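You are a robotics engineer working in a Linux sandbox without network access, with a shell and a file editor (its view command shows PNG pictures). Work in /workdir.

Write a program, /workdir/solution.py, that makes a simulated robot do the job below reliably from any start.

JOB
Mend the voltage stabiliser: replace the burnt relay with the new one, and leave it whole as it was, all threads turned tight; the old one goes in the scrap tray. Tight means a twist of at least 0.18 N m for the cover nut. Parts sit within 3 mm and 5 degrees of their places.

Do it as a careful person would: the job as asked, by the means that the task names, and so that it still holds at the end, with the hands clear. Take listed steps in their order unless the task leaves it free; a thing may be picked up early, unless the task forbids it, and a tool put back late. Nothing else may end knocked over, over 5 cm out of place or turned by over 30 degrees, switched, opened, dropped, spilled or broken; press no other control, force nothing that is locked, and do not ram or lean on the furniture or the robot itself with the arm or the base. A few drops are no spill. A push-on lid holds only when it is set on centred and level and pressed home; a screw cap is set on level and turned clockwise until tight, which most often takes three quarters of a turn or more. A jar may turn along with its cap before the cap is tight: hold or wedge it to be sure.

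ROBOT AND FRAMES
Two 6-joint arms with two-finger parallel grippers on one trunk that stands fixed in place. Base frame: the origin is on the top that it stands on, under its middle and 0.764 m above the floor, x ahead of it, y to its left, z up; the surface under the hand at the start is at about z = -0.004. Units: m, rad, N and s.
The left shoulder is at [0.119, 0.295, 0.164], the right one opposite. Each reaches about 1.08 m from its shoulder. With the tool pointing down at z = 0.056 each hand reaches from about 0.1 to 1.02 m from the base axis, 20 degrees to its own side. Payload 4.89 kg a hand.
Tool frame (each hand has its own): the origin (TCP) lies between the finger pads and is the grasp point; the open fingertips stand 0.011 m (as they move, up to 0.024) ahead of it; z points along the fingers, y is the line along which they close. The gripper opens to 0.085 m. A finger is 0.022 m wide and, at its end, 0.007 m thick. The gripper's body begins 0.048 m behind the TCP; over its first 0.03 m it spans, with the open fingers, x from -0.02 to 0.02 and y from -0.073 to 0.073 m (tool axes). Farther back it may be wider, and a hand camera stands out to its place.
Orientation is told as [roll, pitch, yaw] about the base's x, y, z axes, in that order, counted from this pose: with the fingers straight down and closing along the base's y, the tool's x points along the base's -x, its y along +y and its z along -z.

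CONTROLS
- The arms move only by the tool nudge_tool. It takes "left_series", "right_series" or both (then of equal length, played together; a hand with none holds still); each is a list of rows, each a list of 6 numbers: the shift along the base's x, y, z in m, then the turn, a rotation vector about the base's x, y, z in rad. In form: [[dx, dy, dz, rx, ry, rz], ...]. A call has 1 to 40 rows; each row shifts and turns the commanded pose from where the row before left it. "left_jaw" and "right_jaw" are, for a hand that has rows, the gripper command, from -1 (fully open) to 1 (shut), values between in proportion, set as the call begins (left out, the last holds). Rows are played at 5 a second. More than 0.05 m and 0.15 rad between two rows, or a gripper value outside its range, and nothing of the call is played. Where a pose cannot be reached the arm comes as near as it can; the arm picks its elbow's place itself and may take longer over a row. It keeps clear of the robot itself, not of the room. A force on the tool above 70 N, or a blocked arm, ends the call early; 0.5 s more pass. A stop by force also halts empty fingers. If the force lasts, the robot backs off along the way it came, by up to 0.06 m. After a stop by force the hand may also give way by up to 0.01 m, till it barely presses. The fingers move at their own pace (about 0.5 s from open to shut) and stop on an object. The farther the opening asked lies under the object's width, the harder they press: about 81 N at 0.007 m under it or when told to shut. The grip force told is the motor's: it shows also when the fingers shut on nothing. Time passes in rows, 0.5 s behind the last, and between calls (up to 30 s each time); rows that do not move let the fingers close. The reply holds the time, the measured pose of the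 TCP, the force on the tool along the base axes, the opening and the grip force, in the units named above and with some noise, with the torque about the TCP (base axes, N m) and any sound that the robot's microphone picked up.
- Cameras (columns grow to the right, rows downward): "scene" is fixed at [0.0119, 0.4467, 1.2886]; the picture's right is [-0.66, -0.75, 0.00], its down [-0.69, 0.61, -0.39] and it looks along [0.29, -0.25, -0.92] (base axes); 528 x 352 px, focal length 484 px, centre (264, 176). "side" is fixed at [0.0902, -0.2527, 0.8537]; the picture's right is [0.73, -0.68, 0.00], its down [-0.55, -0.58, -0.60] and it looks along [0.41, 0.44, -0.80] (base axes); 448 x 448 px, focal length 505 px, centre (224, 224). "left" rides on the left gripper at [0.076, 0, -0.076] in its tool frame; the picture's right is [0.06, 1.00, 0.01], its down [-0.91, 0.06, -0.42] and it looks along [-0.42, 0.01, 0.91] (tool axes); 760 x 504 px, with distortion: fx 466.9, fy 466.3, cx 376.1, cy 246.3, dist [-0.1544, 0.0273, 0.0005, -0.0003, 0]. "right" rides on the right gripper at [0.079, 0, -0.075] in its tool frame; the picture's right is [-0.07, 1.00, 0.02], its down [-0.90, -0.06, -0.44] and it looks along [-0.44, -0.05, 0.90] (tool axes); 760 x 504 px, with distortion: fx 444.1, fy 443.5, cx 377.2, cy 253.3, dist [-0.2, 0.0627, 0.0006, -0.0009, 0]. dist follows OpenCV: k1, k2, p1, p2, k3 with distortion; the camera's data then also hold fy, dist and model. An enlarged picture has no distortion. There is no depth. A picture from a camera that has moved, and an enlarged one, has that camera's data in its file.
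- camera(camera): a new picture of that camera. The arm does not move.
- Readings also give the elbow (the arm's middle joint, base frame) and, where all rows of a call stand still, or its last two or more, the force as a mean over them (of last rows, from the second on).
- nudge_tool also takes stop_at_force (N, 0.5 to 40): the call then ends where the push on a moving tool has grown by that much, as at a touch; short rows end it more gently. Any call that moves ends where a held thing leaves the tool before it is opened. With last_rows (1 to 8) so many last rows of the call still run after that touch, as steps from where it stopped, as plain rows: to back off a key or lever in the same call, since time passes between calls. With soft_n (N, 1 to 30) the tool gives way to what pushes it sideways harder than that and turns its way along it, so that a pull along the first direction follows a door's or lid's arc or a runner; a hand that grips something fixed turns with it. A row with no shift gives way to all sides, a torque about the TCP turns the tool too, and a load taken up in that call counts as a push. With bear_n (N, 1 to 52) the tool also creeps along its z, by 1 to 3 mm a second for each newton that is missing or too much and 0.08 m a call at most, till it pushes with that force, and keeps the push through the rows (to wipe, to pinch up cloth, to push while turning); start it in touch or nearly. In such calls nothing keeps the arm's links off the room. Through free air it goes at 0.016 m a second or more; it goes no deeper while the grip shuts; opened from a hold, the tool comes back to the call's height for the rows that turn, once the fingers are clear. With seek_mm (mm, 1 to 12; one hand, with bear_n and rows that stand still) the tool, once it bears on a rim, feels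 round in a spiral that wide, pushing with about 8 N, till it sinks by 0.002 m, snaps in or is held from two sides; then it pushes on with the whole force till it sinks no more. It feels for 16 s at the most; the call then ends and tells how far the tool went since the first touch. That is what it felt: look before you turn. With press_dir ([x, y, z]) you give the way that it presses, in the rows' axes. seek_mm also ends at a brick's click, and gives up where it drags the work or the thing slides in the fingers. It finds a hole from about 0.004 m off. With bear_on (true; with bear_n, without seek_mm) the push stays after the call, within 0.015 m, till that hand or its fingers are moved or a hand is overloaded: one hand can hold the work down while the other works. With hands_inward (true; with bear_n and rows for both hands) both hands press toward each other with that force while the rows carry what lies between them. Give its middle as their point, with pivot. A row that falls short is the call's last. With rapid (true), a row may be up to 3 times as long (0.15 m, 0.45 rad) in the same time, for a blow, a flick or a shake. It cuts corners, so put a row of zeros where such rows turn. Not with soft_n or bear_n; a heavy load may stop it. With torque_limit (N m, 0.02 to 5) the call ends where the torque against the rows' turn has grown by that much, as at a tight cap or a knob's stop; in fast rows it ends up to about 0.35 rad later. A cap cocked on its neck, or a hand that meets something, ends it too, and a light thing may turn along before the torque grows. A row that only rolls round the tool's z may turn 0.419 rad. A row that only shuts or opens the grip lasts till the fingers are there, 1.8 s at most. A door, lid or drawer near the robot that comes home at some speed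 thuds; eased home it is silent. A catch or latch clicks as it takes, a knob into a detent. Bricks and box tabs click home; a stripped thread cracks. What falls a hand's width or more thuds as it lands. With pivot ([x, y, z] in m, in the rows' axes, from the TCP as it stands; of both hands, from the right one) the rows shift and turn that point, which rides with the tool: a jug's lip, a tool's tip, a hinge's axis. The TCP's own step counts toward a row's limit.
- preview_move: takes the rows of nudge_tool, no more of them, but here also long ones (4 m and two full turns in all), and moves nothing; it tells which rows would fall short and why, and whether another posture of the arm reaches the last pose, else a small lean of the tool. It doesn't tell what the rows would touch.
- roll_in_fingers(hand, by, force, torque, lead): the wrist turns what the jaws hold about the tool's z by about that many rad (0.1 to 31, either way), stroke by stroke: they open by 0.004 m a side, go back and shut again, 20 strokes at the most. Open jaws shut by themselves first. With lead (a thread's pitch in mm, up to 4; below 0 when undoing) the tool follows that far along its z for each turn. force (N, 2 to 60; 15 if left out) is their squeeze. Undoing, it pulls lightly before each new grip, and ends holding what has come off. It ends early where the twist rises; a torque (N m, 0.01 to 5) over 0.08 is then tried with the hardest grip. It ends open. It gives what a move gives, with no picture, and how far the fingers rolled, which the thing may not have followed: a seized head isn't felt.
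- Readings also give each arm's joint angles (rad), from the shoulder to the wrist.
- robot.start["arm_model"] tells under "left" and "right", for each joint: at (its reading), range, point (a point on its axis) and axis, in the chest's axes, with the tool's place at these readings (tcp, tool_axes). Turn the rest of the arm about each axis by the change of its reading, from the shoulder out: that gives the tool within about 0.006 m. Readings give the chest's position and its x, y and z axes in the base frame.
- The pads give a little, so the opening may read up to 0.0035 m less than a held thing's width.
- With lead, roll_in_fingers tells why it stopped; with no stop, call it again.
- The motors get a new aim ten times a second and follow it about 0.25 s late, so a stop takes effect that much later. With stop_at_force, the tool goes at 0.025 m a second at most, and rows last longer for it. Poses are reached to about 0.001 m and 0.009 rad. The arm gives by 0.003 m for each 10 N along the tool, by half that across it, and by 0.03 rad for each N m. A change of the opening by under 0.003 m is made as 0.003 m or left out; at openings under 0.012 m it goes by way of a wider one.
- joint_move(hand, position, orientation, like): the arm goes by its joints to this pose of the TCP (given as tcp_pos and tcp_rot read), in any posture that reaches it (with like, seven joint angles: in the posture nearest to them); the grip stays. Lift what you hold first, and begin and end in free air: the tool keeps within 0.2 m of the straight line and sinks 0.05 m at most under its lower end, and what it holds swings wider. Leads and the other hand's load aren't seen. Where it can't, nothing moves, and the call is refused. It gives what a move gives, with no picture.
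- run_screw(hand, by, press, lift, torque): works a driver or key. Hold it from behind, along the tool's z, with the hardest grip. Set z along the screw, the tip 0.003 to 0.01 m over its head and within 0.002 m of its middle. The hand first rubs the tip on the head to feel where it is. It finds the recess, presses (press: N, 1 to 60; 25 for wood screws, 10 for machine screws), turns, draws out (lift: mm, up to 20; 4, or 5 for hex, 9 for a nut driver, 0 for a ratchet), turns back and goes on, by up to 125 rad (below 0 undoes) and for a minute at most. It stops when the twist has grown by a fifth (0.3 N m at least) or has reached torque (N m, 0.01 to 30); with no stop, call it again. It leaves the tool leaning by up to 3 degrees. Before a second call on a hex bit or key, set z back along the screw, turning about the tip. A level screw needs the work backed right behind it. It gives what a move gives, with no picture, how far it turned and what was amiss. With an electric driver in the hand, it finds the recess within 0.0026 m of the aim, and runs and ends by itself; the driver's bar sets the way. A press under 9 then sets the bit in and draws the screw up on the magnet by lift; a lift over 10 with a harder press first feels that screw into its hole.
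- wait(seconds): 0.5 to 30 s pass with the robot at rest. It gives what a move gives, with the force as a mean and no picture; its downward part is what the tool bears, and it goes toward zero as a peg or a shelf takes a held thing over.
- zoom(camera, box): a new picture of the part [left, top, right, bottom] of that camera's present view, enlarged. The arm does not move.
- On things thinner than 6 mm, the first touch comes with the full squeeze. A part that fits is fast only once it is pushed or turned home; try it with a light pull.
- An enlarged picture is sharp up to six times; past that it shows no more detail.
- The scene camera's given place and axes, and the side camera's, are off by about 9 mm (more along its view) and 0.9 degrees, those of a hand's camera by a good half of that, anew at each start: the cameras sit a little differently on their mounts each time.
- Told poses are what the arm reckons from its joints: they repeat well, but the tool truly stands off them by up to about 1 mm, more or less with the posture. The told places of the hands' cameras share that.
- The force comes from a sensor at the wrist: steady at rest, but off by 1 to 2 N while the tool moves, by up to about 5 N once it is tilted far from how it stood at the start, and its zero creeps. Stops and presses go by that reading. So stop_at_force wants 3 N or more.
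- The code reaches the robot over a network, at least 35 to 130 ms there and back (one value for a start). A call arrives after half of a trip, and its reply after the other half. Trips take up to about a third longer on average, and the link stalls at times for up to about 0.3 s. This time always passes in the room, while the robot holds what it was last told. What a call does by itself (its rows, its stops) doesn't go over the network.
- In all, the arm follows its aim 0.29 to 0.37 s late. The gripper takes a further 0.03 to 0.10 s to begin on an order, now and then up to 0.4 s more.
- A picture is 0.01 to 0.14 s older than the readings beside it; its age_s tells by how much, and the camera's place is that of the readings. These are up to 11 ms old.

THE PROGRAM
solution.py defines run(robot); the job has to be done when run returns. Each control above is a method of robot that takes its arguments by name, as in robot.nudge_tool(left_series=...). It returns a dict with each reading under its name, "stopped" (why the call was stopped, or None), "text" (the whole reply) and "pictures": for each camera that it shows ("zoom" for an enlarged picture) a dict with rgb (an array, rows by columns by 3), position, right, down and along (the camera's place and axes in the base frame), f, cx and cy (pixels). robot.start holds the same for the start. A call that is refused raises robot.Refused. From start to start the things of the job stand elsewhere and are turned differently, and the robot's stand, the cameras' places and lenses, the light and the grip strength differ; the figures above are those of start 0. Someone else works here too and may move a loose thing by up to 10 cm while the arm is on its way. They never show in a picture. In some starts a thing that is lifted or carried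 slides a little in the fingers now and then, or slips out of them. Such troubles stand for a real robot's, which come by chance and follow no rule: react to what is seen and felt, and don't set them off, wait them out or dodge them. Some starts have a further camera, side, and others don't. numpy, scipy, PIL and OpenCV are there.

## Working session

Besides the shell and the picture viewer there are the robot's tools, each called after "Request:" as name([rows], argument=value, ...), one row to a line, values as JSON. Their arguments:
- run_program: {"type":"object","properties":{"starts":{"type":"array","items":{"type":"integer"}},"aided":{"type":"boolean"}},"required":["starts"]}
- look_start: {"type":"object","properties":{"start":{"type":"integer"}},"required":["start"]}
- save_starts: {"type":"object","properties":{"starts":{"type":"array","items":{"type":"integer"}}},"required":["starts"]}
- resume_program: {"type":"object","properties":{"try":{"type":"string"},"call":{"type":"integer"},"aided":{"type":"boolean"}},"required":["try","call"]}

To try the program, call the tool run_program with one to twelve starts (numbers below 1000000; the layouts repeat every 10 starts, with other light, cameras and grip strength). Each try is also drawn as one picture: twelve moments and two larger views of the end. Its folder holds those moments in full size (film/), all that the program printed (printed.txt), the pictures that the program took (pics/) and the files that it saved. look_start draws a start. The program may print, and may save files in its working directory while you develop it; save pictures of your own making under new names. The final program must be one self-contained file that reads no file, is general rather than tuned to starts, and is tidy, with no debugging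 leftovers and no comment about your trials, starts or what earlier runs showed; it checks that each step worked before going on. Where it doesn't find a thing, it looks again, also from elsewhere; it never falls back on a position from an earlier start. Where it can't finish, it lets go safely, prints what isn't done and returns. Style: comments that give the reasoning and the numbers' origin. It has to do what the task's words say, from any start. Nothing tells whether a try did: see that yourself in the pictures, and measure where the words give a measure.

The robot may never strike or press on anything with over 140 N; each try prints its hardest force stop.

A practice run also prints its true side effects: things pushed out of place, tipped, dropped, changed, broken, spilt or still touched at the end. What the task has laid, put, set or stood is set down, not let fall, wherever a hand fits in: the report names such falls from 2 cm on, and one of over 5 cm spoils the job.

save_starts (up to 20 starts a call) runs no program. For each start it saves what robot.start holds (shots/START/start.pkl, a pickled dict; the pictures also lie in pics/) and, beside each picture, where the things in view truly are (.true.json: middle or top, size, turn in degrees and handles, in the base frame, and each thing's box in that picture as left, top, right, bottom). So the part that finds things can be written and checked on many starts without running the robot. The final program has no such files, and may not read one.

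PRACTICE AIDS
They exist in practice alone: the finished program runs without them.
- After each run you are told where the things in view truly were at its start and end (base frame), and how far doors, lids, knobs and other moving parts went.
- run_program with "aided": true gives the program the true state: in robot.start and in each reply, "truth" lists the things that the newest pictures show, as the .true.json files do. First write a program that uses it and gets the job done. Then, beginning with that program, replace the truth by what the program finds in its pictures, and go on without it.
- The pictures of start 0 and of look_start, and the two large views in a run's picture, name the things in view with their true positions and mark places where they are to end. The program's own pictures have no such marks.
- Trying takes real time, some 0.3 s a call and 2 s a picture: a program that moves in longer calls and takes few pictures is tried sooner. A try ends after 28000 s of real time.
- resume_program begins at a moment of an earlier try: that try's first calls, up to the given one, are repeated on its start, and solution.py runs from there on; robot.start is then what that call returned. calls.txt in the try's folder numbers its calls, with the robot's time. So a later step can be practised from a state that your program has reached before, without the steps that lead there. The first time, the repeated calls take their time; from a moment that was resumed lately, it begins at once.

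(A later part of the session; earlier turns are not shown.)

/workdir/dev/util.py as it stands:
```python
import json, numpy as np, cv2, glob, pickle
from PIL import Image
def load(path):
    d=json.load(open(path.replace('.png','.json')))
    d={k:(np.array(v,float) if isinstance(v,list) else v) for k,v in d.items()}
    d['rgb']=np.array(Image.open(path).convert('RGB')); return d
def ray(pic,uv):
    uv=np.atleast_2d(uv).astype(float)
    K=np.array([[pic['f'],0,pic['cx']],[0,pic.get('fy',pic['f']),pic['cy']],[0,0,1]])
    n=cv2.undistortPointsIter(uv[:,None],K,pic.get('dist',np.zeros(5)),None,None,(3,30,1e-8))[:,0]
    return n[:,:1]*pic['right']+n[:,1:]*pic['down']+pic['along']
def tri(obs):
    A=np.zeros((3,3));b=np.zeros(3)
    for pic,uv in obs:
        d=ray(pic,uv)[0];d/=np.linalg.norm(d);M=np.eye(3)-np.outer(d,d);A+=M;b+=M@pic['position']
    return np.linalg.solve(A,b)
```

```bash
cd /workdir && cat dev/p2_view.py dev/p3_model.py
```

```text
# ---------------------------------------------------------------- pictures

class View:
    """A picture without lens distortion, with the place that it was taken from."""

    def __init__(self, picture, correction, fingers=()):
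        self.told = pose(picture["position"], Rotation.from_matrix(
            np.column_stack([picture["right"], picture["down"], picture["along"]])).as_matrix())
        self.correction = correction  # shared by all views of a camera; calibration fills it in
        rgb = np.ascontiguousarray(picture["rgb"], np.uint8)
        self.f, self.centre = float(picture["f"]), np.array([picture["cx"], picture["cy"]], float)
        self.valid = np.ones(rgb.shape[:2], np.uint8)
        if "dist" in picture:
            lens = np.array([[self.f, 0, self.centre[0]], [0, picture["fy"], self.centre[1]], [0, 0, 1]])
            self.centre += (50, 20)  # undoing a barrel distortion widens the picture
            ideal = np.array([[self.f, 0, self.centre[0]], [0, self.f, self.centre[1]], [0, 0, 1]])
            maps = cv2.initUndistortRectifyMap(lens, np.array(picture["dist"], float), None, ideal,
                                               (rgb.shape[1] + 100, rgb.shape[0] + 40), cv2.CV_32FC1)
            rgb = cv2.remap(rgb, *maps, cv2.INTER_CUBIC, borderMode=cv2.BORDER_REPLICATE)
            self.valid = cv2.remap(self.valid, *maps, cv2.INTER_NEAREST)
        self.rgb, self.layers = rgb, {}
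        for corners in fingers:
            outline = cv2.convexHull(self.project(corners).astype(np.int32))
            cv2.fillConvexPoly(self.valid, outline, 0)
        self.valid = cv2.erode(self.valid, np.ones((7, 7), np.uint8), borderValue=0)

    @property
    def frame(self):
        return self.told @ self.correction

    @property
    def place(self):
        return self.frame[:3, 3]

    def project(self, points):
        local = apply(inv(self.frame), points)
        return self.centre + self.f * local[..., :2] / np.maximum(local[..., 2:], 0.01)

    def rays(self, pixels):
        flat = (pixels - self.centre) / self.f
        return unit(np.column_stack([flat, np.ones(len(flat))]) @ self.frame[:3, :3].T)

    def on_level(self, pixels, z):
        rays = self.rays(pixels)
        return self.place + rays * (z - self.place[2]) / rays[:, 2:]

    def blurred(self, halvings):
        """The picture at 1 / 2 ** halvings of its size. The offset keeps the grain in black parts from counting."""
        if halvings not in self.layers:
            self.layers[halvings] = (cv2.pyrDown(self.blurred(halvings - 1)) if halvings else
                                     cv2.GaussianBlur(self.rgb.astype(np.float32) + 12, (0, 0), 0.6))
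        return self.layers[halvings]

    def features(self):
        """SIFT points. Dividing by the local brightness brings out the table's speckle in shadows too."""
        grey = self.rgb.mean(axis=2, dtype=np.float32) + 10
        even = np.clip(128 + 250 * np.log(grey / cv2.GaussianBlur(grey, (0, 0), 12)), 0, 255)
        points, codes = cv2.SIFT_create(2500, contrastThreshold=0.02).detectAndCompute(even.astype(np.uint8), self.valid)
        return np.array([point.pt for point in points]).reshape(-1, 2) - 0.25, codes


def matches(first, second):
    """Pixels in two views that show the same spots."""
    (pixels_a, codes_a), (pixels_b, codes_b) = first.features, second.features
    pairs = [(best.queryIdx, best.trainIdx) for best, rival in cv2.BFMatcher().knnMatch(codes_a, codes_b, k=2)
             if best.distance < 0.75 * rival.distance]
    a, b = np.array(pairs, int).reshape(-1, 2).T
    return pixels_a[a], pixels_b[b]


def triangulate(first, pixels_a, second, pixels_b):
    """Where pairs of rays come nearest to each other, and how near."""
    a, b, base = first.rays(pixels_a), second.rays(pixels_b), second.place - first.place
    cos = np.sum(a * b, axis=1)
    near_a = first.place + a * ((a @ base - cos * (b @ base)) / (1 - cos ** 2 + 1e-9))[:, None]
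    near_b = second.place + b * ((cos * (a @ base) - b @ base) / (1 - cos ** 2 + 1e-9))[:, None]
    return (near_a + near_b) / 2, np.linalg.norm(near_a - near_b, axis=1)


def calibrate(pairs, table):
    """Finds how the camera truly sits on the hand: all views must agree on where the speckles lie."""
    found = []
    for first, second in pairs:
        a, b = matches(first, second)
        near = np.linalg.norm(first.on_level(a, table) - second.on_level(b, table), axis=1) < 0.04
        found.append((first, a[near], second, b[near]))
    correction = pairs[0][0].correction

    def misses(guess):
        correction[:] = pose(guess[:3], rot(guess[3:6]))
        return np.concatenate([(first.on_level(a, guess[6]) - second.on_level(b, guess[6]))[:, :2].ravel()
                               for first, a, second, b in found])

    guess = np.r_[np.zeros(6), table]
    for width in (0.004, 0.001, 0.0004):
        guess = least_squares(misses, guess, loss="cauchy", f_scale=width, x_scale=0.01).x
    return guess, misses(guess), [len(f[1]) for f in found]


# ------------------------------------------------------------------ shapes

# How a part stands out from what lies round it: weights for the relative steps in red, green, blue.
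DARK, WARM, PLAIN = (-0.8, -0.8, -0.8), (2.0, 0.0, -2.0), (0.0, 0.0, 0.0)


def box(xs, ys, zs, radius=0.0):
    """The corners of a box; rounded edges become chamfers that touch the rounding."""
    corners = np.array(list(itertools.product(xs, ys, zs)), float)
    inward = 0.586 * radius * np.sign(corners.mean(axis=0) - corners)
    return np.concatenate([corners + inward * (1 - axis) for axis in np.eye(3)])


def disc(x, y, radius, zs, sides=12):
    angles = np.linspace(0, 2 * np.pi, sides, endpoint=False)
    reach = radius / np.cos(np.pi / sides)
    return np.array([(x + reach * np.cos(a), y + reach * np.sin(a), z) for a in angles for z in zs])


class Shape:
    """Convex parts, given as (corners in mm, colour). The first part is the one that catches the eye."""

    def __init__(self, spacing, *parts, rests=((0, 0, 0),), lookalikes=()):
        faces, edges = [], []
        for corners, colour in parts:
            hull = ConvexHull(corners / 1000)
            faces.append(np.unique(hull.equations.round(7), axis=0))
            normals = hull.equations[:, :3]
            edges += [(*hull.points[np.delete(hull.simplices[i], k)], normals[i], normals[j], colour)
                      for (i, k), j in np.ndenumerate(hull.neighbors) if i < j and normals[i] @ normals[j] < 0.999]

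        def along_edges(millimetres):
            """Rows of place, the two faces' normals and colour."""
            return np.array([(a + (b - a) * (n + 0.5) / count, *rest) for a, b, *rest in edges
                             for count in [int(np.linalg.norm(b - a) * 1000 / millimetres + 0.7)] for n in range(count)])

        self.samples, self.few_samples = along_edges(spacing), along_edges(4 * spacing)
        self.faces = np.concatenate(faces)
        self.first_faces = np.cumsum([0] + [len(part) for part in faces[:-1]])
        self.corners = np.unique(np.concatenate([corners for corners, _ in parts]), axis=0) / 1000
        self.mark, self.colour = parts[0][0].mean(axis=0) / 1000, parts[0][1]
        self.mark_width = np.median(np.ptp(parts[0][0], axis=0)) / 1000
        self.radius = np.linalg.norm(self.corners - self.mark, axis=1).max()
        self.rests = rot(np.array(rests) * np.pi / 2)  # the faces that it can lie on, as quarter turns
        self.lookalikes = lookalikes  # turns about the first part that change its outline but little

    def heights(self, points):
        return points @ self.faces[:, :3].T + self.faces[:, 3]

    def distance(self, points):
        """Never more than the true distance to the nearest part; negative inside."""
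        return np.maximum.reduceat(self.heights(points), self.first_faces, axis=1).min(axis=1)

    def hides(self, points, eye):
        """Clips each line of sight against each part, shrunk a little so that it spares its own edges."""
        start, end = self.heights(points) + 0.0002, self.heights(eye) + 0.0002
        crossing = start / (start - end + 1e-12)
        enter = np.where(start > 0, np.where(start > end, crossing, 2), 0)
        leave = np.where((start <= 0) & (end > 0), crossing, 1)
        return (np.maximum.reduceat(enter, self.first_faces, axis=1)
                < np.minimum.reduceat(leave, self.first_faces, axis=1)).any(axis=1)


# The parts, in mm, as triangulated from enlarged pictures; all of them scale with the box.
# Box axes: x toward the relay, y toward the stud, z up from the table (the cover's: from its rim).
SEAT, STUD_TIP, COVER_SEAT = np.array([[43.5, -14.5, 21.7], [0, 40.3, 91.5], [0, 0, 6.4]]) / 1000
CHASSIS = Shape(
    4,
    (box((-57.9, -26.9), (-32.2, 20.2), (29.3, 56.5), 5), WARM),  # coil
    (box((-69.1, -15.7), (-17.2, 5.2), (19.6, 65.6)), PLAIN),  # core
    (box((-88.7, 88.7), (-66.7, 66.7), (5.4, 5.9)), PLAIN),  # rim
    (box((-82.1, 82.1), (-59.9, 59.9), (6.4, 17.6)), PLAIN),  # step that the cover fits round
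    (box((-80.6, 80.6), (-58.4, 58.4), (19.5, 19.6)), PLAIN),  # plate
    (box((11.5, 75.4), (-48.5, 50.2), (19.6, 20.5)), PLAIN),  # circuit board
    (box((27, 60), (-33.8, 4.8), (20.7, 32.7)), PLAIN),  # socket
    (box((32.5, 54.5), (-28.4, -0.6), (32.7, 32.75)), PLAIN),  # its mouth
    (disc(0, 40.3, 2.8, (19.6, 91.2)), PLAIN),  # stud
    (disc(60.5, 37.3, 6.4, (20.7, 37.5)), PLAIN),  # capacitors
    (disc(38.4, 38.5, 4.4, (20.7, 32)), PLAIN),
    lookalikes=[rot(np.pi * Z)])
COVER = Shape(
    4,
    (box((-38.1, 38.1), (-12.4, 0.5), (86, 98.1), 2), DARK),  # handle, and its two posts
    (box((-38.1, -27.6), (-12.4, 0.4), (73.7, 86)), DARK),
    (box((27.6, 38.1), (-12.4, 0.4), (73.7, 86)), DARK),
    (box((-85.5, 85.5), (-63.5, 63.5), (0, 73.7)), PLAIN),
    (disc(0, 40.3, 4.2, (73.7, 73.75)), DARK),  # hole for the stud
    lookalikes=[rot(np.pi * Z)])
NUT = Shape(2.5, (disc(0, 0, 12.5, (0, 16.4), 24), DARK), (disc(0, 0, 3.1, (16.4, 16.45)), PLAIN),
            (disc(0, 0, 3.1, (-0.05, 0)), PLAIN), rests=[(0, 0, 0), (0, 1, 0)])
NEW_RELAY, OLD_RELAY = (
    Shape(2.5, (box((-13.3, 13.3), (-16.3, 16.3), (11.5, 43.4), 1.5), colour),
          (box((-10.2, 10.2), (-13.2, 13.2), (0, 11.5)), DARK),
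          rests=[(0, 0, 0), (0, 1, 0), (1, 0, 0), (2, 0, 0)], lookalikes=Rotation.create_group("O").as_matrix())
    for colour in (WARM, DARK))
# Trays differ by 10 mm either way in length and width, so the walls are drawn thick.
TRAY = Shape(4, (box((-65, 65), (-55, 55), (0, 30), 3), WARM))


class Thing:
    """A shape somewhere in the room."""

    def __init__(self, name, shape, frame=None, scale=1.0):
        self.name, self.shape, self.frame, self.scale = name, shape, frame, scale

    def at(self, frame, scale=None):
        return Thing(self.name, self.shape, frame, scale or self.scale)

    def world(self, points):
        return apply(self.frame, np.asarray(points) * self.scale)

    def local(self, points):
        return apply(inv(self.frame), points) / self.scale

    @property
    def mark(self):
        return self.world(self.shape.mark)

    @property
    def corners(self):
        return self.world(self.shape.corners)

    def distance(self, points):
        return self.shape.distance(self.local(points)) * self.scale
```

```bash
cd /workdir && cat dev/p4_fit.py dev/lab.py dev/trace.py
```

```text
# ----------------------------------------------- fitting shapes to pictures

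def lookup(image, pixels):
    pixels = pixels.astype(np.float32)
    return cv2.remap(image, pixels[..., 0], pixels[..., 1], cv2.INTER_LINEAR, borderMode=cv2.BORDER_REPLICATE)


def drawn_edges(view, samples, frames, scale):
    """For each of many poses: the samples' pixels, outward directions, colours, and which of them show."""
    seen_from = (inv(view.frame) @ frames).astype(np.float32)
    axes, origins = seen_from[:, :3, :3].transpose(0, 2, 1), seen_from[:, None, :3, 3]
    places, first, second, colours = samples.astype(np.float32).transpose(1, 0, 2)
    points = places * np.float32(scale) @ axes + origins
    eyes = -(origins @ seen_from[:, :3, :3])[:, 0] / np.float32(scale)
    first_faces, second_faces = [eyes @ normal.T > np.sum(normal * places, axis=1) for normal in (first, second)]
    outline = first_faces != second_faces
    crease = first_faces & second_faces & (np.sum(first * second, axis=1) < 0.5)
    outward = unit(np.cross(points, np.cross(first, second) @ axes)[..., :2])
    pixels = view.centre + view.f * points[..., :2] / np.maximum(points[..., 2:], 0.01)
    shows = (outline | crease) & (lookup(view.valid, pixels) > 0)
    return pixels, np.where(first_faces[..., None], outward, -outward), colours * outline[..., None], shows


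def edge_strength(steps, colours):
    """Near 1 for a clear edge. Where the part's colour is known the step must go the right way."""
    return np.where(colours.any(axis=-1), np.sum(steps * colours, axis=-1), 2.5 * np.linalg.norm(steps, axis=-1))


def edges_found(view, thing, others, reach):
    """Looks across each visible edge, by reach metres both ways, for where it lies in the picture."""
    pixels, outward, colours, shows = (a[0] for a in drawn_edges(view, thing.shape.samples, thing.frame[None], thing.scale))
    points = thing.world(thing.shape.samples[:, 0])
    for other in [thing, *others]:
        shows[shows] = ~other.shape.hides(other.local(points[shows]), other.local(view.place))
    points, pixels, outward, colours = points[shows], pixels[shows], outward[shows], colours[shows]
    if len(points) < 4:
        return None
    pixel_size = np.linalg.norm(points - view.place, axis=1).mean() / view.f
    span = max(reach / pixel_size, 2.0)
    stride = max(0.5, span / 12)
    across = np.arange(-span - 2 * stride, span + 2.01 * stride, stride)
    lines = pixels[:, None] + across[:, None] * outward[:, None]
    along = outward[:, None, ::-1] * (1, -1)
    image = view.blurred(0)
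    profiles = sum(lookup(image, lines + shift * along) for shift in (-2, 0, 2)) / 3  # evens out the grain
    steps = (profiles[:, :-4] - profiles[:, 4:]) / profiles.mean(axis=1, keepdims=True)
    strength, across = edge_strength(steps, colours[:, None]), across[3:-3]
    before, middle, after = strength[:, :-2], strength[:, 1:-1], strength[:, 2:]
    merit = np.tanh(np.maximum(2 * middle, 0)) * (middle >= np.maximum(before, after))
    best = np.arange(len(points)), np.argmax(merit * (1 - 0.6 * (across / span) ** 2), axis=1)
    bend = np.minimum(before[best] - 2 * middle[best] + after[best], -1e-6)
    offsets = across[best[1]] + stride * np.clip((before[best] - after[best]) / (2 * bend), -0.5, 0.5)
    # The edge must lie in the plane through the camera and the line that was found.
    found = pixels + offsets[:, None] * outward
    normals = unit(np.cross(view.rays(found), view.rays(found + along[:, 0])))
    misses = np.sum((points - view.place) * normals, axis=1)
    return points, normals, misses, merit[best], np.full(len(points), pixel_size)


# The ways in which a fit may move a thing: rows of shift, turn (base axes) and growth.
FREE, LEVEL, SLIDING, GROWING = (np.eye(7)[rows] for rows in ([0, 1, 2, 3, 4, 5], [0, 1, 2, 5], [0, 1, 5], [0, 1, 5, 6]))


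def fit(thing, views, freedom, others=(), reaches=(0.004, 0.003, 0.002, 0.001, 0.001)):
    """Pulls the shape onto the pictures' edges. Returns it with the share of its edges that are really there."""
    share = 0.0
    for reach in reaches:
        found = [edges for view in views if (edges := edges_found(view, thing, others, reach))]
        if not found:
            return thing, 0.0
        points, normals, misses, merit, pixel_size = (np.concatenate(column) for column in zip(*found))
        share = np.mean(merit * (np.abs(misses) < np.maximum(pixel_size, 0.0005)))
        levers = points - thing.frame[:3, 3]
        effect = np.column_stack([normals, np.cross(levers, normals), np.sum(levers * normals, axis=1)]) @ freedom.T
        size = np.linalg.norm(levers, axis=1).mean()
        damping = np.diag(0.05 * freedom ** 2 @ np.r_[np.ones(3), np.full(4, size ** 2)])
        change = np.zeros(len(freedom))
        for width in np.linspace(0.6, 0.2, 5) * reach:
            weights = merit ** 2 / (1 + ((misses + effect @ change) / np.maximum(width, pixel_size / 2)) ** 2)
            change = -np.linalg.solve((effect.T * weights) @ effect + damping, (effect.T * weights) @ misses)
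        change = change @ freedom
        thing = thing.at(pose(thing.frame[:3, 3] + change[:3], rot(change[3:6]) @ thing.frame[:3, :3]),
                         thing.scale * np.exp(np.clip(change[6], -0.05, 0.05)))
    return thing, share


def in_sight(view, points, others):
    seen = lookup(view.valid, view.project(points)) > 0
    for other in others:
        flat = other.local(points.reshape(-1, 3))
        eye = other.local(view.place)
        passing = np.linalg.norm(np.cross(unit(flat - eye), other.shape.mark - eye), axis=1) < other.shape.radius
        seen.ravel()[passing] &= ~other.shape.hides(flat[passing], eye)
    return seen


def spots(thing, views, area, heights, others):
    """Places where all views show a blob of the colour and size of the thing's first part."""
    step = thing.shape.mark_width / 3
    xs, ys = (np.arange(low, high + step, step) for low, high in zip(*area))
    places = np.stack(np.meshgrid(xs, ys, heights, indexing="ij"), axis=-1).reshape(len(xs), -1, 3)
    total, count = 0.0, 0.7
    for view in views:
        width = thing.shape.mark_width * view.f * 0.85 / (view.place[2] - np.mean(heights)) / 2
        inner, outer = (cv2.GaussianBlur(view.blurred(1), (0, 0), share * width) for share in (0.25, 0.9))
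        blobs = np.tanh(np.log(inner / outer) @ np.float32(thing.shape.colour))
        seen = in_sight(view, places, others)
        total, count = total + seen * lookup(blobs, view.project(places) / 2), count + seen
    merit = (total / count).reshape(len(xs), len(ys), -1)
    peaks = (merit * (merit == ndimage.maximum_filter(merit, 5))).ravel()
    best = np.argsort(-peaks)[:8]
    return places.reshape(-1, 3)[best[peaks[best] >= 0.4 * peaks.max()]]


def likeness(thing, frames, views, grain, others):
    """How well each of many poses agrees with the pictures, blurred to the given grain in metres."""
    total, count = 0.0, 0.1 * len(thing.shape.few_samples)
    marks = frames[:, :3, :3] @ thing.shape.mark + frames[:, :3, 3]
    for view in views:
        seen = in_sight(view, marks[None], others)[0]
        if seen.any():
            step = max(1.0, grain * view.f / np.median(np.linalg.norm(marks[seen] - view.place, axis=1)))
            halvings = min(int(np.log2(step) + 0.3), 4)
            pixels, outward, colours, shows = drawn_edges(view, thing.shape.few_samples, frames, thing.scale)
            inner, outer = (lookup(view.blurred(halvings), (pixels + way * outward) / 2 ** halvings)
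                            for way in (-step, step))
            strength = np.tanh(edge_strength(2 * (inner - outer) / (inner + outer), colours))
            weights = shows * seen[:, None] * np.where((colours == np.float32(thing.shape.colour)).all(axis=-1), 1, 0.4)
            total, count = total + np.sum(weights * strength, axis=1), count + weights.sum(axis=1)
    return np.zeros(len(frames)) + total / count


def set_on(thing, axes, z):
    """The height of the thing's origin when, turned like this, it rests on the level z."""
    return z - thing.scale * (axes[..., 2, :] @ thing.shape.corners.T).min(axis=-1)


def rough_search(thing, views, area, table, resting, others):
    """The likeliest poses within the area, best first, and their likeness: many tries, bettered step by step."""
    shape, random = thing.shape, np.random.default_rng(0)
    turns = rot(np.outer(np.linspace(0, 2 * np.pi, 24, endpoint=False), Z))
    axes = (turns[:, None] @ shape.rests).reshape(-1, 3, 3)
    heights = np.unique((set_on(thing, axes, table) + axes[:, 2] @ shape.mark * thing.scale).round(3))
    if not resting:
        axes = np.concatenate([axes, rot(random.normal(0, 0.3, (288, 3))) @ np.resize(axes, (288, 3, 3))])
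        heights = np.arange(heights[0], heights[-1] + 0.085, 0.006)  # at most, it lies on the cover or the stud
    marks = spots(thing, views, area, heights, others)
    frames = np.tile(np.eye(4), (len(marks) * len(axes), 1, 1))
    frames[:, :3, :3], frames[:, :3, 3] = np.tile(axes, (len(marks), 1, 1)), np.repeat(marks, len(axes), axis=0)
    to_origin = pose(-shape.mark * thing.scale)
    if resting:
        frames[:, 2, 3] = set_on(thing, frames[:, :3, :3], table) + frames[:, 2, :3] @ shape.mark * thing.scale
    coarsest = max(0.004, shape.mark_width / 8)
    merit = likeness(thing, frames @ to_origin, views, coarsest, others)
    for keep, fineness in ((48, 1), (32, 1), (24, 0.7), (16, 0.7), (12, 0.5), (8, 0.5)):
        grain = coarsest * fineness
        frames = np.repeat(frames[np.argsort(-merit)[:keep]], 20, axis=0)
        moves = random.normal(0, grain, (len(frames), 7)) * random.uniform(0.1, 1.2, (len(frames), 1))
        moves *= (SLIDING if resting else FREE).sum(axis=0)
        moves[::20] = 0
        frames[:, :3, 3] += moves[:, :3]
        frames[:, :3, :3] = rot(1.5 * moves[:, 3:6] / shape.radius) @ frames[:, :3, :3]
        merit = likeness(thing, frames @ to_origin, views, grain, others).reshape(-1, 20)
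        frames, merit = frames[merit.argmax(axis=1) + 20 * np.arange(len(merit))], merit.max(axis=1)
    return [(thing.at(frames[i] @ to_origin), merit[i]) for i in np.argsort(-merit)]


def search(thing, views, area, table, freedom, others=()):
    """The thing's best pose within the area, and the share of its edges that the pictures bear out."""
    resting = freedom is not FREE

    def best_of(guesses):
        return max((fit(guess, views, freedom, others) for guess in guesses), key=lambda result: result[1])

    best, _ = best_of(guess for guess, _ in rough_search(thing, views, area, table, resting, others))
    to_mark = pose(best.shape.mark * best.scale)
    frames = [best.frame @ to_mark @ pose(axes=turn) @ inv(to_mark) for turn in (np.eye(3), *best.shape.lookalikes)]
    if resting:
        frames = [at_height(frame, set_on(best, frame[:3, :3], table)) for frame in frames]
    return best_of(best.at(frame) for frame in frames)
import sys,os,glob,json,pickle,time
sys.path.insert(0,'/workdir/dev')
from util import load
for _f in sorted(glob.glob('/workdir/dev/p[0-9]_*.py')): exec(compile(open(_f).read(),_f,'exec'))
np.set_printoptions(suppress=True,linewidth=200,precision=2)
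def shots(run,cam='right',zoom=False):
    """(picture, reply) of a run, in order"""
    log=pickle.load(open(run+'/log.pkl','rb'))
    files=[f for f in sorted(glob.glob(run+'/pics/*.png'))][-len(log):]
    out=[]
    for f,l in zip(files,log):
        kind=f.split('_')[-1][:-4]; assert kind==(l['kw']['camera'] if l['name']=='camera' else 'zoom'),(f,l['kw'])
        if l['kw']['camera']==cam and (zoom or kind!='zoom'):
            l['file']=f; l['T']={t['name']:t for t in l.get('truth') or []}; out.append((load(f),l))
    return out
def tool(l,side='right'):
    return pose(l[side+'_tcp_pos'],Rotation.from_euler('xyz',l[side+'_tcp_rot']).as_matrix()@np.diag([-1.,1,-1]))
def truth_frame(t):
    return level(*t['centre'][:2],t['foot_top_z'][0],np.radians(t['yaw']))
def overlay(view,things,k=1,crop=None,size=None,gain=1.0):
    im=cv2.resize(view.rgb,None,fx=k,fy=k,interpolation=cv2.INTER_CUBIC); im=np.clip(im*gain,0,255).astype(np.uint8)
    cs,_=cv2.findContours(cv2.resize(view.valid,None,fx=k,fy=k),cv2.RETR_LIST,cv2.CHAIN_APPROX_NONE); cv2.drawContours(im,cs,-1,(0,120,255),1)
    for t in things:
        px,o,c,sh=(a[0] for a in drawn_edges(view,t.shape.samples,t.frame[None],t.scale)); P=t.world(t.shape.samples[:,0])
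        for u in things: sh&=~u.shape.hides(u.local(P),u.local(view.place))
        for p in px[sh]: cv2.circle(im,tuple(int(round(x)) for x in (p+0.5)*k-0.5),1,(0,255,0),-1)
    if crop is not None:
        p=view.project(crop.corners)*k; c=(p.min(0)+p.max(0))/2; h=np.ptp(p,axis=0).max()*0.7
        im=cv2.warpAffine(im,np.array([[1,0,h-c[0]],[0,1,h-c[1]]])*size/2/h,(size,size),flags=cv2.INTER_AREA)
    return im
def grid(ims,cols,out='/workdir/tmp/m.png',scale=1):
    h=max(i.shape[0] for i in ims); w=max(i.shape[1] for i in ims); W=np.zeros((h*-(-len(ims)//cols),w*cols,3),np.uint8)
    for k,i in enumerate(ims): W[k//cols*h:k//cols*h+i.shape[0],k%cols*w:k%cols*w+i.shape[1]]=i
    cv2.imwrite(out,cv2.resize(W,None,fx=scale,fy=scale,interpolation=cv2.INTER_AREA)[...,::-1])
def measure(parts,frame,scale,views,spacing=1.5,reaches=(0.004,0.003,0.002,0.0015,0.001,0.0007),only=None):
    """fit each part's bounds"""
    parts=[(c.copy(),col) for c,col in parts]
    for reach in reaches:
        whole=Thing('w',Shape(50,*parts),frame,scale)
        for i,(c,col) in enumerate(parts):
            if only and i not in only: continue
            t=Thing('p',Shape(spacing,(c,col)),frame,scale)
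            f=[e for v in views if (e:=edges_found(v,t,[whole],reach))]
            if not f: continue
            P,N,m,w,ps=(np.concatenate(x) for x in zip(*f)); lo,hi=c.min(0),c.max(0); fr=(t.local(P)*1000-lo)/(hi-lo); n=N@frame[:3,:3]
            thin=hi[2]-lo[2]<0.2
            if thin: fr[:,2]=0.5
            J=np.c_[n*(1-fr),n*fr]; d=np.zeros(6)
            for wd in np.linspace(.6,.2,5)*reach:
                W=w**2/(1+((m+J@d)/wd)**2); d=-np.linalg.solve((J.T*W)@J+0.3*np.eye(6),(J.T*W)@m)
            d=d*1000/scale; parts[i]=(lo+d[:3]+(c-lo)/(hi-lo)*(hi+d[3:]-lo-d[:3]),col)
    return parts
def bounds(parts):
    for c,_ in parts: print('  ',np.c_[c.min(0),c.max(0)].round(1).ravel(),'mid',((c.min(0)+c.max(0))/2).round(2)[:2])
def perr(t,tr):
    c=t.corners; lo,hi=t.shape.corners.min(0),t.shape.corners.max(0)
    if t.shape is CHASSIS: lo[2]=0
    return (t.world((lo+hi)/2)-tr['centre'])*1000
def yawerr(a,b,per=360): return (np.degrees(a)-b+per/2)%per-per/2
def dataset(s):
    S=shots(f'/workdir/runs/015_start{s}'); d=np.load(f'/workdir/tmp/C{s}.npz'); C=d['C']; T={}
    for p,l in S: T.update(l['T'])
    return [View(p,C,hand_parts(tool(l),l['right_gripper_width']) if 'hand_parts' in globals() else ()) for p,l in S],float(d['zt']),T,T['stabiliser chassis']['size'][0]/.1775
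def lying(T,sc):
    t=T['new relay']; R=rot(np.radians(t['yaw'])*Z)@rot(-np.pi/2*Y)
    return Thing('r',NEW_RELAY,pose(t['centre']-R@Z*0.0217*sc,R),sc)

# ---- development tracing
import builtins as _b
_LOG = open('trace.txt', 'w', buffering=1)
def print(*a, **k): _b.print(*a, file=_LOG)
class _Trace:
    def __init__(s, robot):
        s._r = robot; s.start = dict(robot.start); s.Refused = robot.Refused; s.n = 0; s.truth = {}; s.log=[]
        if 'arm_model' not in s.start: s.start['arm_model'] = _ARM_MODEL
        s._take(robot.start)
    def _take(s, rep):
        for x in rep.get('truth') or []: s.truth[x['name']] = x
    def __getattr__(s, name):
        f = getattr(s._r, name)
        def call(**kw):
            try: rep = f(**kw)
            except s.Refused as e:
                print('REFUSED', name, e); raise
            s.n += 1; s._take(rep)
            if name in ('camera','zoom'):
                s.log.append({'n':s.n,'name':name,'kw':kw,**{k:v for k,v in rep.items() if k not in('pictures','text')}})
                return rep
            if name == 'preview_move':
                print('#%d preview'%s.n, rep['text'][:110]); return rep
            h = 'left' if 'left_series' in kw or kw.get('hand')=='left' else 'right'
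            o = {k:(round(v,3) if isinstance(v,float) else v) for k,v in kw.items() if 'series' not in k and k!='hand'}
            ex = [l for l in rep['text'].split('\n') if not l.startswith(('left_','right_','chest','clock','right joints','left joints'))]
            ex = ' | '.join(ex).replace('the force on the tool changed by as much as was asked; the commanded pose now lies on the row\'s line, as far along as the tool got','TOUCH')
            print('#%d t%.0f %s %s'%(s.n,rep['clock'],name[:5],h[0]), rep[h+'_tcp_pos'], rep[h+'_tcp_rot'], 'F', rep[h+'_force'], 'T', rep[h+'_wrist_torque'], 'w', rep[h+'_gripper_width'], rep[h+'_finger_force'], o or '', ex)
            return rep
        return call
_ARM_MODEL = {'left': {'at': [-0.44, -0.15586, 0.00017, 1.78826, 1.63171, 1.57149, -0.43947], 'range': [[-2.96706, 2.96706], [-1.65806, 1.95477], [0.0, 0.0], [0.03491, 2.86234], [-1.15192, 4.76475], [-2.96706, 2.96706], [-3.05433, 3.05433]], 'point': [[0.06, 0.42, 0.0], [0.1188, 0.2951, 0.0], [0.1188, 0.2951, 0.0], [0.0033, 0.3856, 0.4199], [0.3572, 0.5522, 0.3958], [0.4114, 0.4373, 0.3958], [0.5017, 0.48, 0.2957]], 'axis': [[0.0, 0.0, -1.0], [-0.426, 0.9047, 0.0], [0.0, 0.0, 0.0], [-0.426, 0.9047, 0.0], [0.426, -0.9047, 0.0], [0.9047, 0.426, -0.0006], [0.0008, -0.0004, 1.0]], 'slides': [False, False, False, False, False, False, False], 'tcp': [0.5016, 0.48, 0.1537], 'tool_axes': [[-1.0, -0.0005, 0.0008], [-0.0005, 1.0, 0.0004], [-0.0008, 0.0004, -1.0]]}, 'right': {'at': [0.54, 0.17942, 0.0, 1.54985, 1.72857, 1.57097, 0.53931], 'range': [[-2.96706, 2.96706], [-1.65806, 1.95477], [0.0, 0.0], [0.03491, 2.86234], [-1.15192, 4.76475], [-2.96706, 2.96706], [-3.05433, 3.05433]], 'point': [[0.06, -0.42, 0.0], [-0.0109, -0.3016, 0.0], [-0.0109, -0.3016, 0.0], [0.1215, -0.375, 0.4182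], [0.4535, -0.176, 0.3563], [0.3882, -0.0671, 0.3563], [0.4739, -0.0157, 0.2563]], 'axis': [[0.0, 0.0, 1.0], [-0.5141, 0.8577, 0.0], [0.0, 0.0, 0.0], [-0.5141, 0.8577, 0.0], [0.5141, -0.8577, 0.0], [-0.8577, -0.5141, 0.0007], [-0.0005, -0.0005, -1.0]], 'slides': [False, False, False, False, False, False, False], 'tcp': [0.4738, -0.0158, 0.1142], 'tool_axes': [[-1.0, -0.0007, 0.0005], [-0.0007, 1.0, -0.0005], [-0.0005, -0.0005, -1.0]]}}
```

```bash
cd /workdir && cat dev/p1_motion.py dev/aidhead0.py dev/aidhead.py dev/util.py dev/mont.py dev/layouts.py
```

```text
import functools
import itertools

import cv2
import numpy as np
from scipy import ndimage
from scipy.optimize import least_squares
from scipy.spatial import ConvexHull
from scipy.spatial.transform import Rotation

X, Y, Z = np.eye(3)


class Trouble(Exception):
    """A step did not work; it may work when it is begun afresh."""


# ---------------------------------------------------------------- geometry
# A pose is a 4 x 4 matrix, in the base frame unless its name says otherwise.

def rot(vector):
    return Rotation.from_rotvec(vector).as_matrix()


def turn_between(a, b):
    """The rotation vector, in base axes, that turns pose a into pose b."""
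    return Rotation.from_matrix(b[:3, :3] @ a[:3, :3].T).as_rotvec()


def pose(place=(0, 0, 0), axes=np.eye(3)):
    result = np.eye(4)
    result[:3, :3], result[:3, 3] = axes, place
    return result


def inv(frame):
    return pose(-frame[:3, :3].T @ frame[:3, 3], frame[:3, :3].T)


def apply(frame, points):
    return np.asarray(points, float) @ frame[:3, :3].T + frame[:3, 3]


def shifted(frame, shift):
    return pose(frame[:3, 3] + shift, frame[:3, :3])


def at_height(frame, z):
    return shifted(frame, (z - frame[2, 3]) * Z)


def level(x, y, z, yaw):
    return pose((x, y, z), rot(yaw * Z))


def heading(vector):
    return np.arctan2(vector[1], vector[0])


def tilt(frame):
    return np.arccos(np.clip(frame[2, 2], -1, 1))


def unit(vectors):
    return vectors / (np.linalg.norm(vectors, axis=-1, keepdims=True) + 1e-12)


def hand_pose(place, yaw, lean=0.0):
    """Fingers down, camera looking toward yaw; lean > 0 tips the hand to the camera's side."""
    return pose(place, rot(yaw * Z) @ rot(-lean * Y) @ np.diag([-1.0, 1.0, -1.0]))


def tip_length(width):
    """How far the fingertips stand ahead of the TCP: their links swing on an arc."""
    return np.interp(width, [0.025, 0.033, 0.045, 0.06, 0.085], [0.024, 0.0235, 0.0218, 0.0189, 0.011])


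# -------------------------------------------------------------------- arms

class Arm:
    """One arm: moves it through poses and keeps track of the pose last commanded.

    Rows shift the commanded pose, which the joints miss by up to 1 mm. Steering from single
    readings would add that miss a second time, so the command is tracked and only drawn toward
    the running mean of the readings.
    """

    def __init__(self, robot, side, readings):
        self.robot, self.side, self.readings = robot, side, readings
        model = robot.start["arm_model"][side]
        joints = np.array(model["point"]) + robot.start["chest position"]
        tcp = np.array(model["tcp"]) + robot.start["chest position"]
        across = np.array(model["axis"][1])
        self.base = joints[0]
        self.offsets = (joints[[1, 4, 5]] - self.base) @ across
        self.links = [np.linalg.norm(np.cross(joints[b] - joints[a], across)) for a, b in ((1, 3), (3, 4))]
        self.last_link = abs((tcp - joints[5]) @ model["axis"][5])
        self.hand_length = abs((tcp - joints[5]) @ model["axis"][6])
        self.aim, self.samples = self.pose, 1

    def read(self, name):
        return np.array(self.readings[f"{self.side}_{name}"])

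    @property
    def pose(self):
        axes = Rotation.from_euler("xyz", self.read("tcp_rot")).as_matrix()
        return pose(self.read("tcp_pos"), axes @ np.diag([-1.0, 1.0, -1.0]))

    @property
    def width(self):
        return float(self.read("gripper_width"))

    @property
    def holding(self):
        """The motor's force also shows on shut, empty fingers; nothing here is under 8 mm."""
        return self.read("finger_force") > 8 and self.width > 0.008

    def wrist(self, place, pointing):
        """Middle of the wrist, normal of the arm's plane and direction of the last link."""
        middle = place - self.hand_length * pointing
        reach = (middle - self.base)[:2]
        bearing = heading(reach) - np.arcsin(np.clip(self.offsets[2] / np.linalg.norm(reach), -1, 1))
        across = rot(bearing * Z) @ Y
        return middle, across, unit(np.cross(pointing, across))

    def roll(self, frame):
        """The last joint's angle about the tool's z; its stops are at +-3.05 rad."""
        link = self.wrist(frame[:3, 3], frame[:3, 2])[2]
        return np.arctan2(link @ frame[:3, 1], -link @ frame[:3, 0])

    def rolled(self, place, pointing, roll):
        link = self.wrist(place, pointing)[2]
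        return pose(place, np.column_stack([-link, np.cross(link, pointing), pointing]) @ rot(roll * Z))

    def between(self, start, end, step=0.04, turn=0.13):
        """Poses on the straight way. The last joint turns evenly, so it never meets its stop."""
        rolls = self.roll(start), self.roll(end)

        def poses(count):
            mixes = [(start * (1 - t) + end * t, rolls[0] * (1 - t) + rolls[1] * t)
                     for t in np.linspace(0, 1, count + 1)]
            return [self.rolled(mix[:3, 3], unit(mix[:3, 2]), roll) for mix, roll in mixes]

        fastest = 6 * max(np.linalg.norm(turn_between(a, b)) for a, b in itertools.pairwise(poses(6)))
        length = np.linalg.norm(end[:3, 3] - start[:3, 3])
        return poses(max(1, int(np.ceil(max(length / step, fastest / turn) - 1e-6))))[1:]

    def note(self, reply):
        self.readings.update(reply)
        return reply

    def resync(self):
        self.aim, self.samples = self.pose, 1

    def rows(self, poses):
        return [np.r_[b[:3, 3] - a[:3, 3], turn_between(a, b)].round(6).tolist()
                for a, b in itertools.pairwise([self.aim] + poses)]

    def play(self, poses, width=None, **options):
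        """One call of nudge_tool through the given poses."""
        options[f"{self.side}_series"] = self.rows(poses)
        if width is not None:
            options[f"{self.side}_jaw"] = float(np.clip(1 - 2 * width / 0.085, -1, 1))
        reply = self.note(self.robot.nudge_tool(**options))
        miss = self.pose[:3, 3] - poses[-1][:3, 3]
        free = np.linalg.norm(self.read("force")) < 3
        if reply["stopped"] or "bear_n" in options or (free and np.linalg.norm(miss) > 0.004):
            self.resync()
        elif free:
            self.samples = min(self.samples + 1, 5)
            twist = turn_between(poses[-1], self.pose) / self.samples
            self.aim = pose(poses[-1][:3, 3] + miss / self.samples, rot(twist) @ poses[-1][:3, :3])
        else:
            self.aim = poses[-1]
        if "left the tool" in (reply["stopped"] or ""):
            raise Trouble("it slipped out of the fingers")
        return reply

    def go(self, *targets, width=None, step=0.04, turn=0.13):
        """Moves through free air; any stop on the way is trouble."""
        poses = []
        for start, end in itertools.pairwise((self.aim,) + targets):
            poses += self.between(start, end, step, turn)
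        for first in range(0, len(poses), 40):
            reply = self.play(poses[first:first + 40], width)
            if reply["stopped"]:
                raise Trouble(reply["stopped"])
        if np.linalg.norm(self.pose[:3, 3] - targets[-1][:3, 3]) > 0.008:
            raise Trouble(f"the {self.side} hand fell short of its goal")

    def feel(self, shift, force=4, step=0.002):
        """Moves gently by shift, or until it touches something; tells whether it touched."""
        poses = self.between(self.aim, shifted(self.aim, shift), step)
        return any(self.play(poses[first:first + 40], stop_at_force=force)["stopped"]
                   for first in range(0, len(poses), 40))

    def set_width(self, width):
        """Three still rows cover the gripper's delay of up to 0.5 s."""
        self.play([self.aim] * 3, width)

    def reaches(self, *targets):
        poses = []
        for start, end in itertools.pairwise((self.aim,) + targets):
            poses += self.between(start, end, 0.15, 0.5)
        try:
            reply = self.robot.preview_move(**{f"{self.side}_series": self.rows(poses)})
        except self.robot.Refused:
            return False
        return "fall short" not in reply["text"]


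def V(*a): return np.array(a,float)
def project(pic, P):
    P = np.atleast_2d(P) - pic['position']
    z = P @ pic['along']; x = P @ pic['right']/z; y = P @ pic['down']/z
    if 'dist' in pic:
        k1,k2,p1,p2,k3 = pic['dist']; r2 = x*x+y*y; g = 1+k1*r2+k2*r2**2+k3*r2**3
        x, y = x*g+2*p1*x*y+p2*(r2+2*x*x), y*g+p1*(r2+2*y*y)+2*p2*x*y
    return np.c_[pic['f']*x+pic['cx'], pic.get('fy', pic['f'])*y+pic['cy']]
def run(robot):
    import pickle
    robot=_Trace(robot)
    try: job(robot)
    finally: pickle.dump(robot.log,open('log.pkl','wb'))
def job(robot):
    T=robot.truth; rd=dict(robot.start); A=Arm(robot,'right',rd); L=Arm(robot,'left',rd)
    def cam(c='right'): return A.note(robot.camera(camera=c))['pictures'][c]
    def zoom(P,half=70):
        u=project(cam(),P)[0]
        robot.zoom(camera='right',box=[int(x) for x in (max(0,u[0]-half*1.5),max(0,u[1]-half),min(760,u[0]+half*1.5),min(504,u[1]+half))])
    def tr(*names):
        for n in names: t=T[n]; print('   TRUE',n,t['centre'],t['yaw'],t['tilt'],t['foot_top_z'])

    ch=T['stabiliser chassis']; zt=ch['foot_top_z'][0]; s=ch['size'][0]/0.178; H=zt+0.18
    def frame(n='stabiliser chassis'):
        ch=T[n]; a=np.radians(ch['yaw']); o=V(*ch['centre'][:2],ch['foot_top_z'][0])
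        return a,(lambda u,v,z: o+rot(a*Z)@V(u,v,z)*s)
    def travel(g,w=None,h=None,A=A):
        h=h or H
        A.go(at_height(A.aim,max(h,A.aim[2,3])),at_height(g,max(h,g[2,3])),g,width=w)
    def retry(f,name):
        for i in range(3):
            try: return f()
            except Trouble as e:
                print('TROUBLE',e); A.go(shifted(A.aim,0.03*Z),width=0.085); cam(); cam('scene'); tr(name,'stabiliser chassis')
                robot.wait(seconds=2); cam(); cam('scene'); tr(name)
                if T[name]['tilt']>3 and name!='burnt relay': raise
    a,at=frame()
def V(*a): return np.array(a,float)
def project(pic, P):
    P = np.atleast_2d(P) - pic['position']
    z = P @ pic['along']; x = P @ pic['right']/z; y = P @ pic['down']/z
    if 'dist' in pic:
        k1,k2,p1,p2,k3 = pic['dist']; r2 = x*x+y*y; g = 1+k1*r2+k2*r2**2+k3*r2**3
        x, y = x*g+2*p1*x*y+p2*(r2+2*x*x), y*g+p1*(r2+2*y*y)+2*p2*x*y
    return np.c_[pic['f']*x+pic['cx'], pic.get('fy', pic['f'])*y+pic['cy']]
def run(robot):
    import pickle
    robot=_Trace(robot)
    try: job(robot)
    finally: pickle.dump(robot.log,open('log.pkl','wb'))
def job(robot):
    T=robot.truth; rd=dict(robot.start); A=Arm(robot,'right',rd); L=Arm(robot,'left',rd)
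    def cam(c='right'): return A.note(robot.camera(camera=c))['pictures'][c]
    def zoom(P,half=70):
        u=project(cam(),P)[0]
        robot.zoom(camera='right',box=[int(x) for x in (max(0,u[0]-half*1.5),max(0,u[1]-half),min(760,u[0]+half*1.5),min(504,u[1]+half))])
    def tr(*names):
        for n in names: t=T[n]; print('   TRUE',n,t['centre'],t['yaw'],t['tilt'],t['foot_top_z'])
    cam('scene')
    ch=T['stabiliser chassis']; zt=ch['foot_top_z'][0]; s=ch['size'][0]/0.178; H=zt+0.18
    def frame(n='stabiliser chassis'):
        ch=T[n]; a=np.radians(ch['yaw']); o=V(*ch['centre'][:2],ch['foot_top_z'][0])
        return a,(lambda u,v,z: o+rot(a*Z)@V(u,v,z)*s)
    def travel(g,w=None,h=None,A=A):
        h=h or H
        A.go(at_height(A.aim,max(h,A.aim[2,3])),at_height(g,max(h,g[2,3])),g,width=w)
    def retry(f,name):
        for i in range(3):
            try: return f()
            except Trouble as e:
                print('TROUBLE',e); A.go(shifted(A.aim,0.03*Z),width=0.085); cam(); cam('scene'); tr(name,'stabiliser chassis')
                robot.wait(seconds=2); cam(); cam('scene'); tr(name)
                if T[name]['tilt']>3 and name!='burnt relay': raise
    a,at=frame()
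import json, numpy as np, cv2, glob, pickle
from PIL import Image
def load(path):
    d=json.load(open(path.replace('.png','.json')))
    d={k:(np.array(v,float) if isinstance(v,list) else v) for k,v in d.items()}
    d['rgb']=np.array(Image.open(path).convert('RGB')); return d
def ray(pic,uv):
    uv=np.atleast_2d(uv).astype(float)
    K=np.array([[pic['f'],0,pic['cx']],[0,pic.get('fy',pic['f']),pic['cy']],[0,0,1]])
    n=cv2.undistortPointsIter(uv[:,None],K,pic.get('dist',np.zeros(5)),None,None,(3,30,1e-8))[:,0]
    return n[:,:1]*pic['right']+n[:,1:]*pic['down']+pic['along']
def tri(obs):
    A=np.zeros((3,3));b=np.zeros(3)
    for pic,uv in obs:
        d=ray(pic,uv)[0];d/=np.linalg.norm(d);M=np.eye(3)-np.outer(d,d);A+=M;b+=M@pic['position']
    return np.linalg.solve(A,b)
import sys
from PIL import Image, ImageDraw
def mont(files,out,cols=2,scale=1.0,rot=False,label=True):
    ims=[Image.open(f).convert('RGB') for f in files]
    if rot: ims=[i.rotate(180) for i in ims]
    ims=[i.resize((int(i.width*scale),int(i.height*scale)),Image.LANCZOS) for i in ims]
    w=max(i.width for i in ims);h=max(i.height for i in ims)
    W=Image.new('RGB',(w*cols,h*((len(ims)+cols-1)//cols)))
    for k,(i,f) in enumerate(zip(ims,files)):
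        if label: ImageDraw.Draw(i).text((3,3),f.replace('runs/','').replace('/pics',''),fill=(255,255,0))
        W.paste(i,((k%cols)*w,(k//cols)*h))
    W.save(out)
if __name__=='__main__':
    a=sys.argv
    mont(a[5:],a[1],int(a[2]),float(a[3]),a[4]=='1')
import json,glob,numpy as np,cv2
W=np.full((2*420,5*330,3),255,np.uint8)
for s in range(10):
    T={}
    for f in glob.glob(f'shots/{s}/pics/*.true.json')+glob.glob(f'shots/{s+10}/pics/*.true.json'):
        d=json.load(open(f)); d=d if isinstance(d,list) else d.get('things',d)
        for t in d: T.setdefault(t['name'],t)
    im=np.full((420,330,3),255,np.uint8); px=lambda p:(int(p[0]*330+20),int(230-p[1]*330))
    for n,t in T.items():
        if 'size' not in t or 'centre' not in t: continue
        a=np.radians(t['yaw']); R=np.array([[np.cos(a),-np.sin(a)],[np.sin(a),np.cos(a)]])
        P=np.array([[-1,-1],[1,-1],[1,1],[-1,1]])*np.array(t['size'][:2])/2@R.T+t['centre'][:2]
        cv2.polylines(im,[np.array([px(p) for p in P])],True,(0,0,255) if 'tray' in n else (0,0,0))
    for b in ((0.06,0.42),(0.06,-0.42),(0.03,0)): cv2.circle(im,px(b),22,(200,0,0))
    cv2.putText(im,str(s),(5,15),0,0.5,0); cv2.rectangle(im,(0,0),(329,419),(150,150,150))
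    W[s//5*420:s//5*420+420,s%5*330:s%5*330+330]=im
    print(s,sorted(set(T)-{'stabiliser chassis','stabiliser cover','cover nut','new relay','scrap','scrap tray','stabiliser leaflet'}))
cv2.imwrite('tmp/lay.png',W)
```

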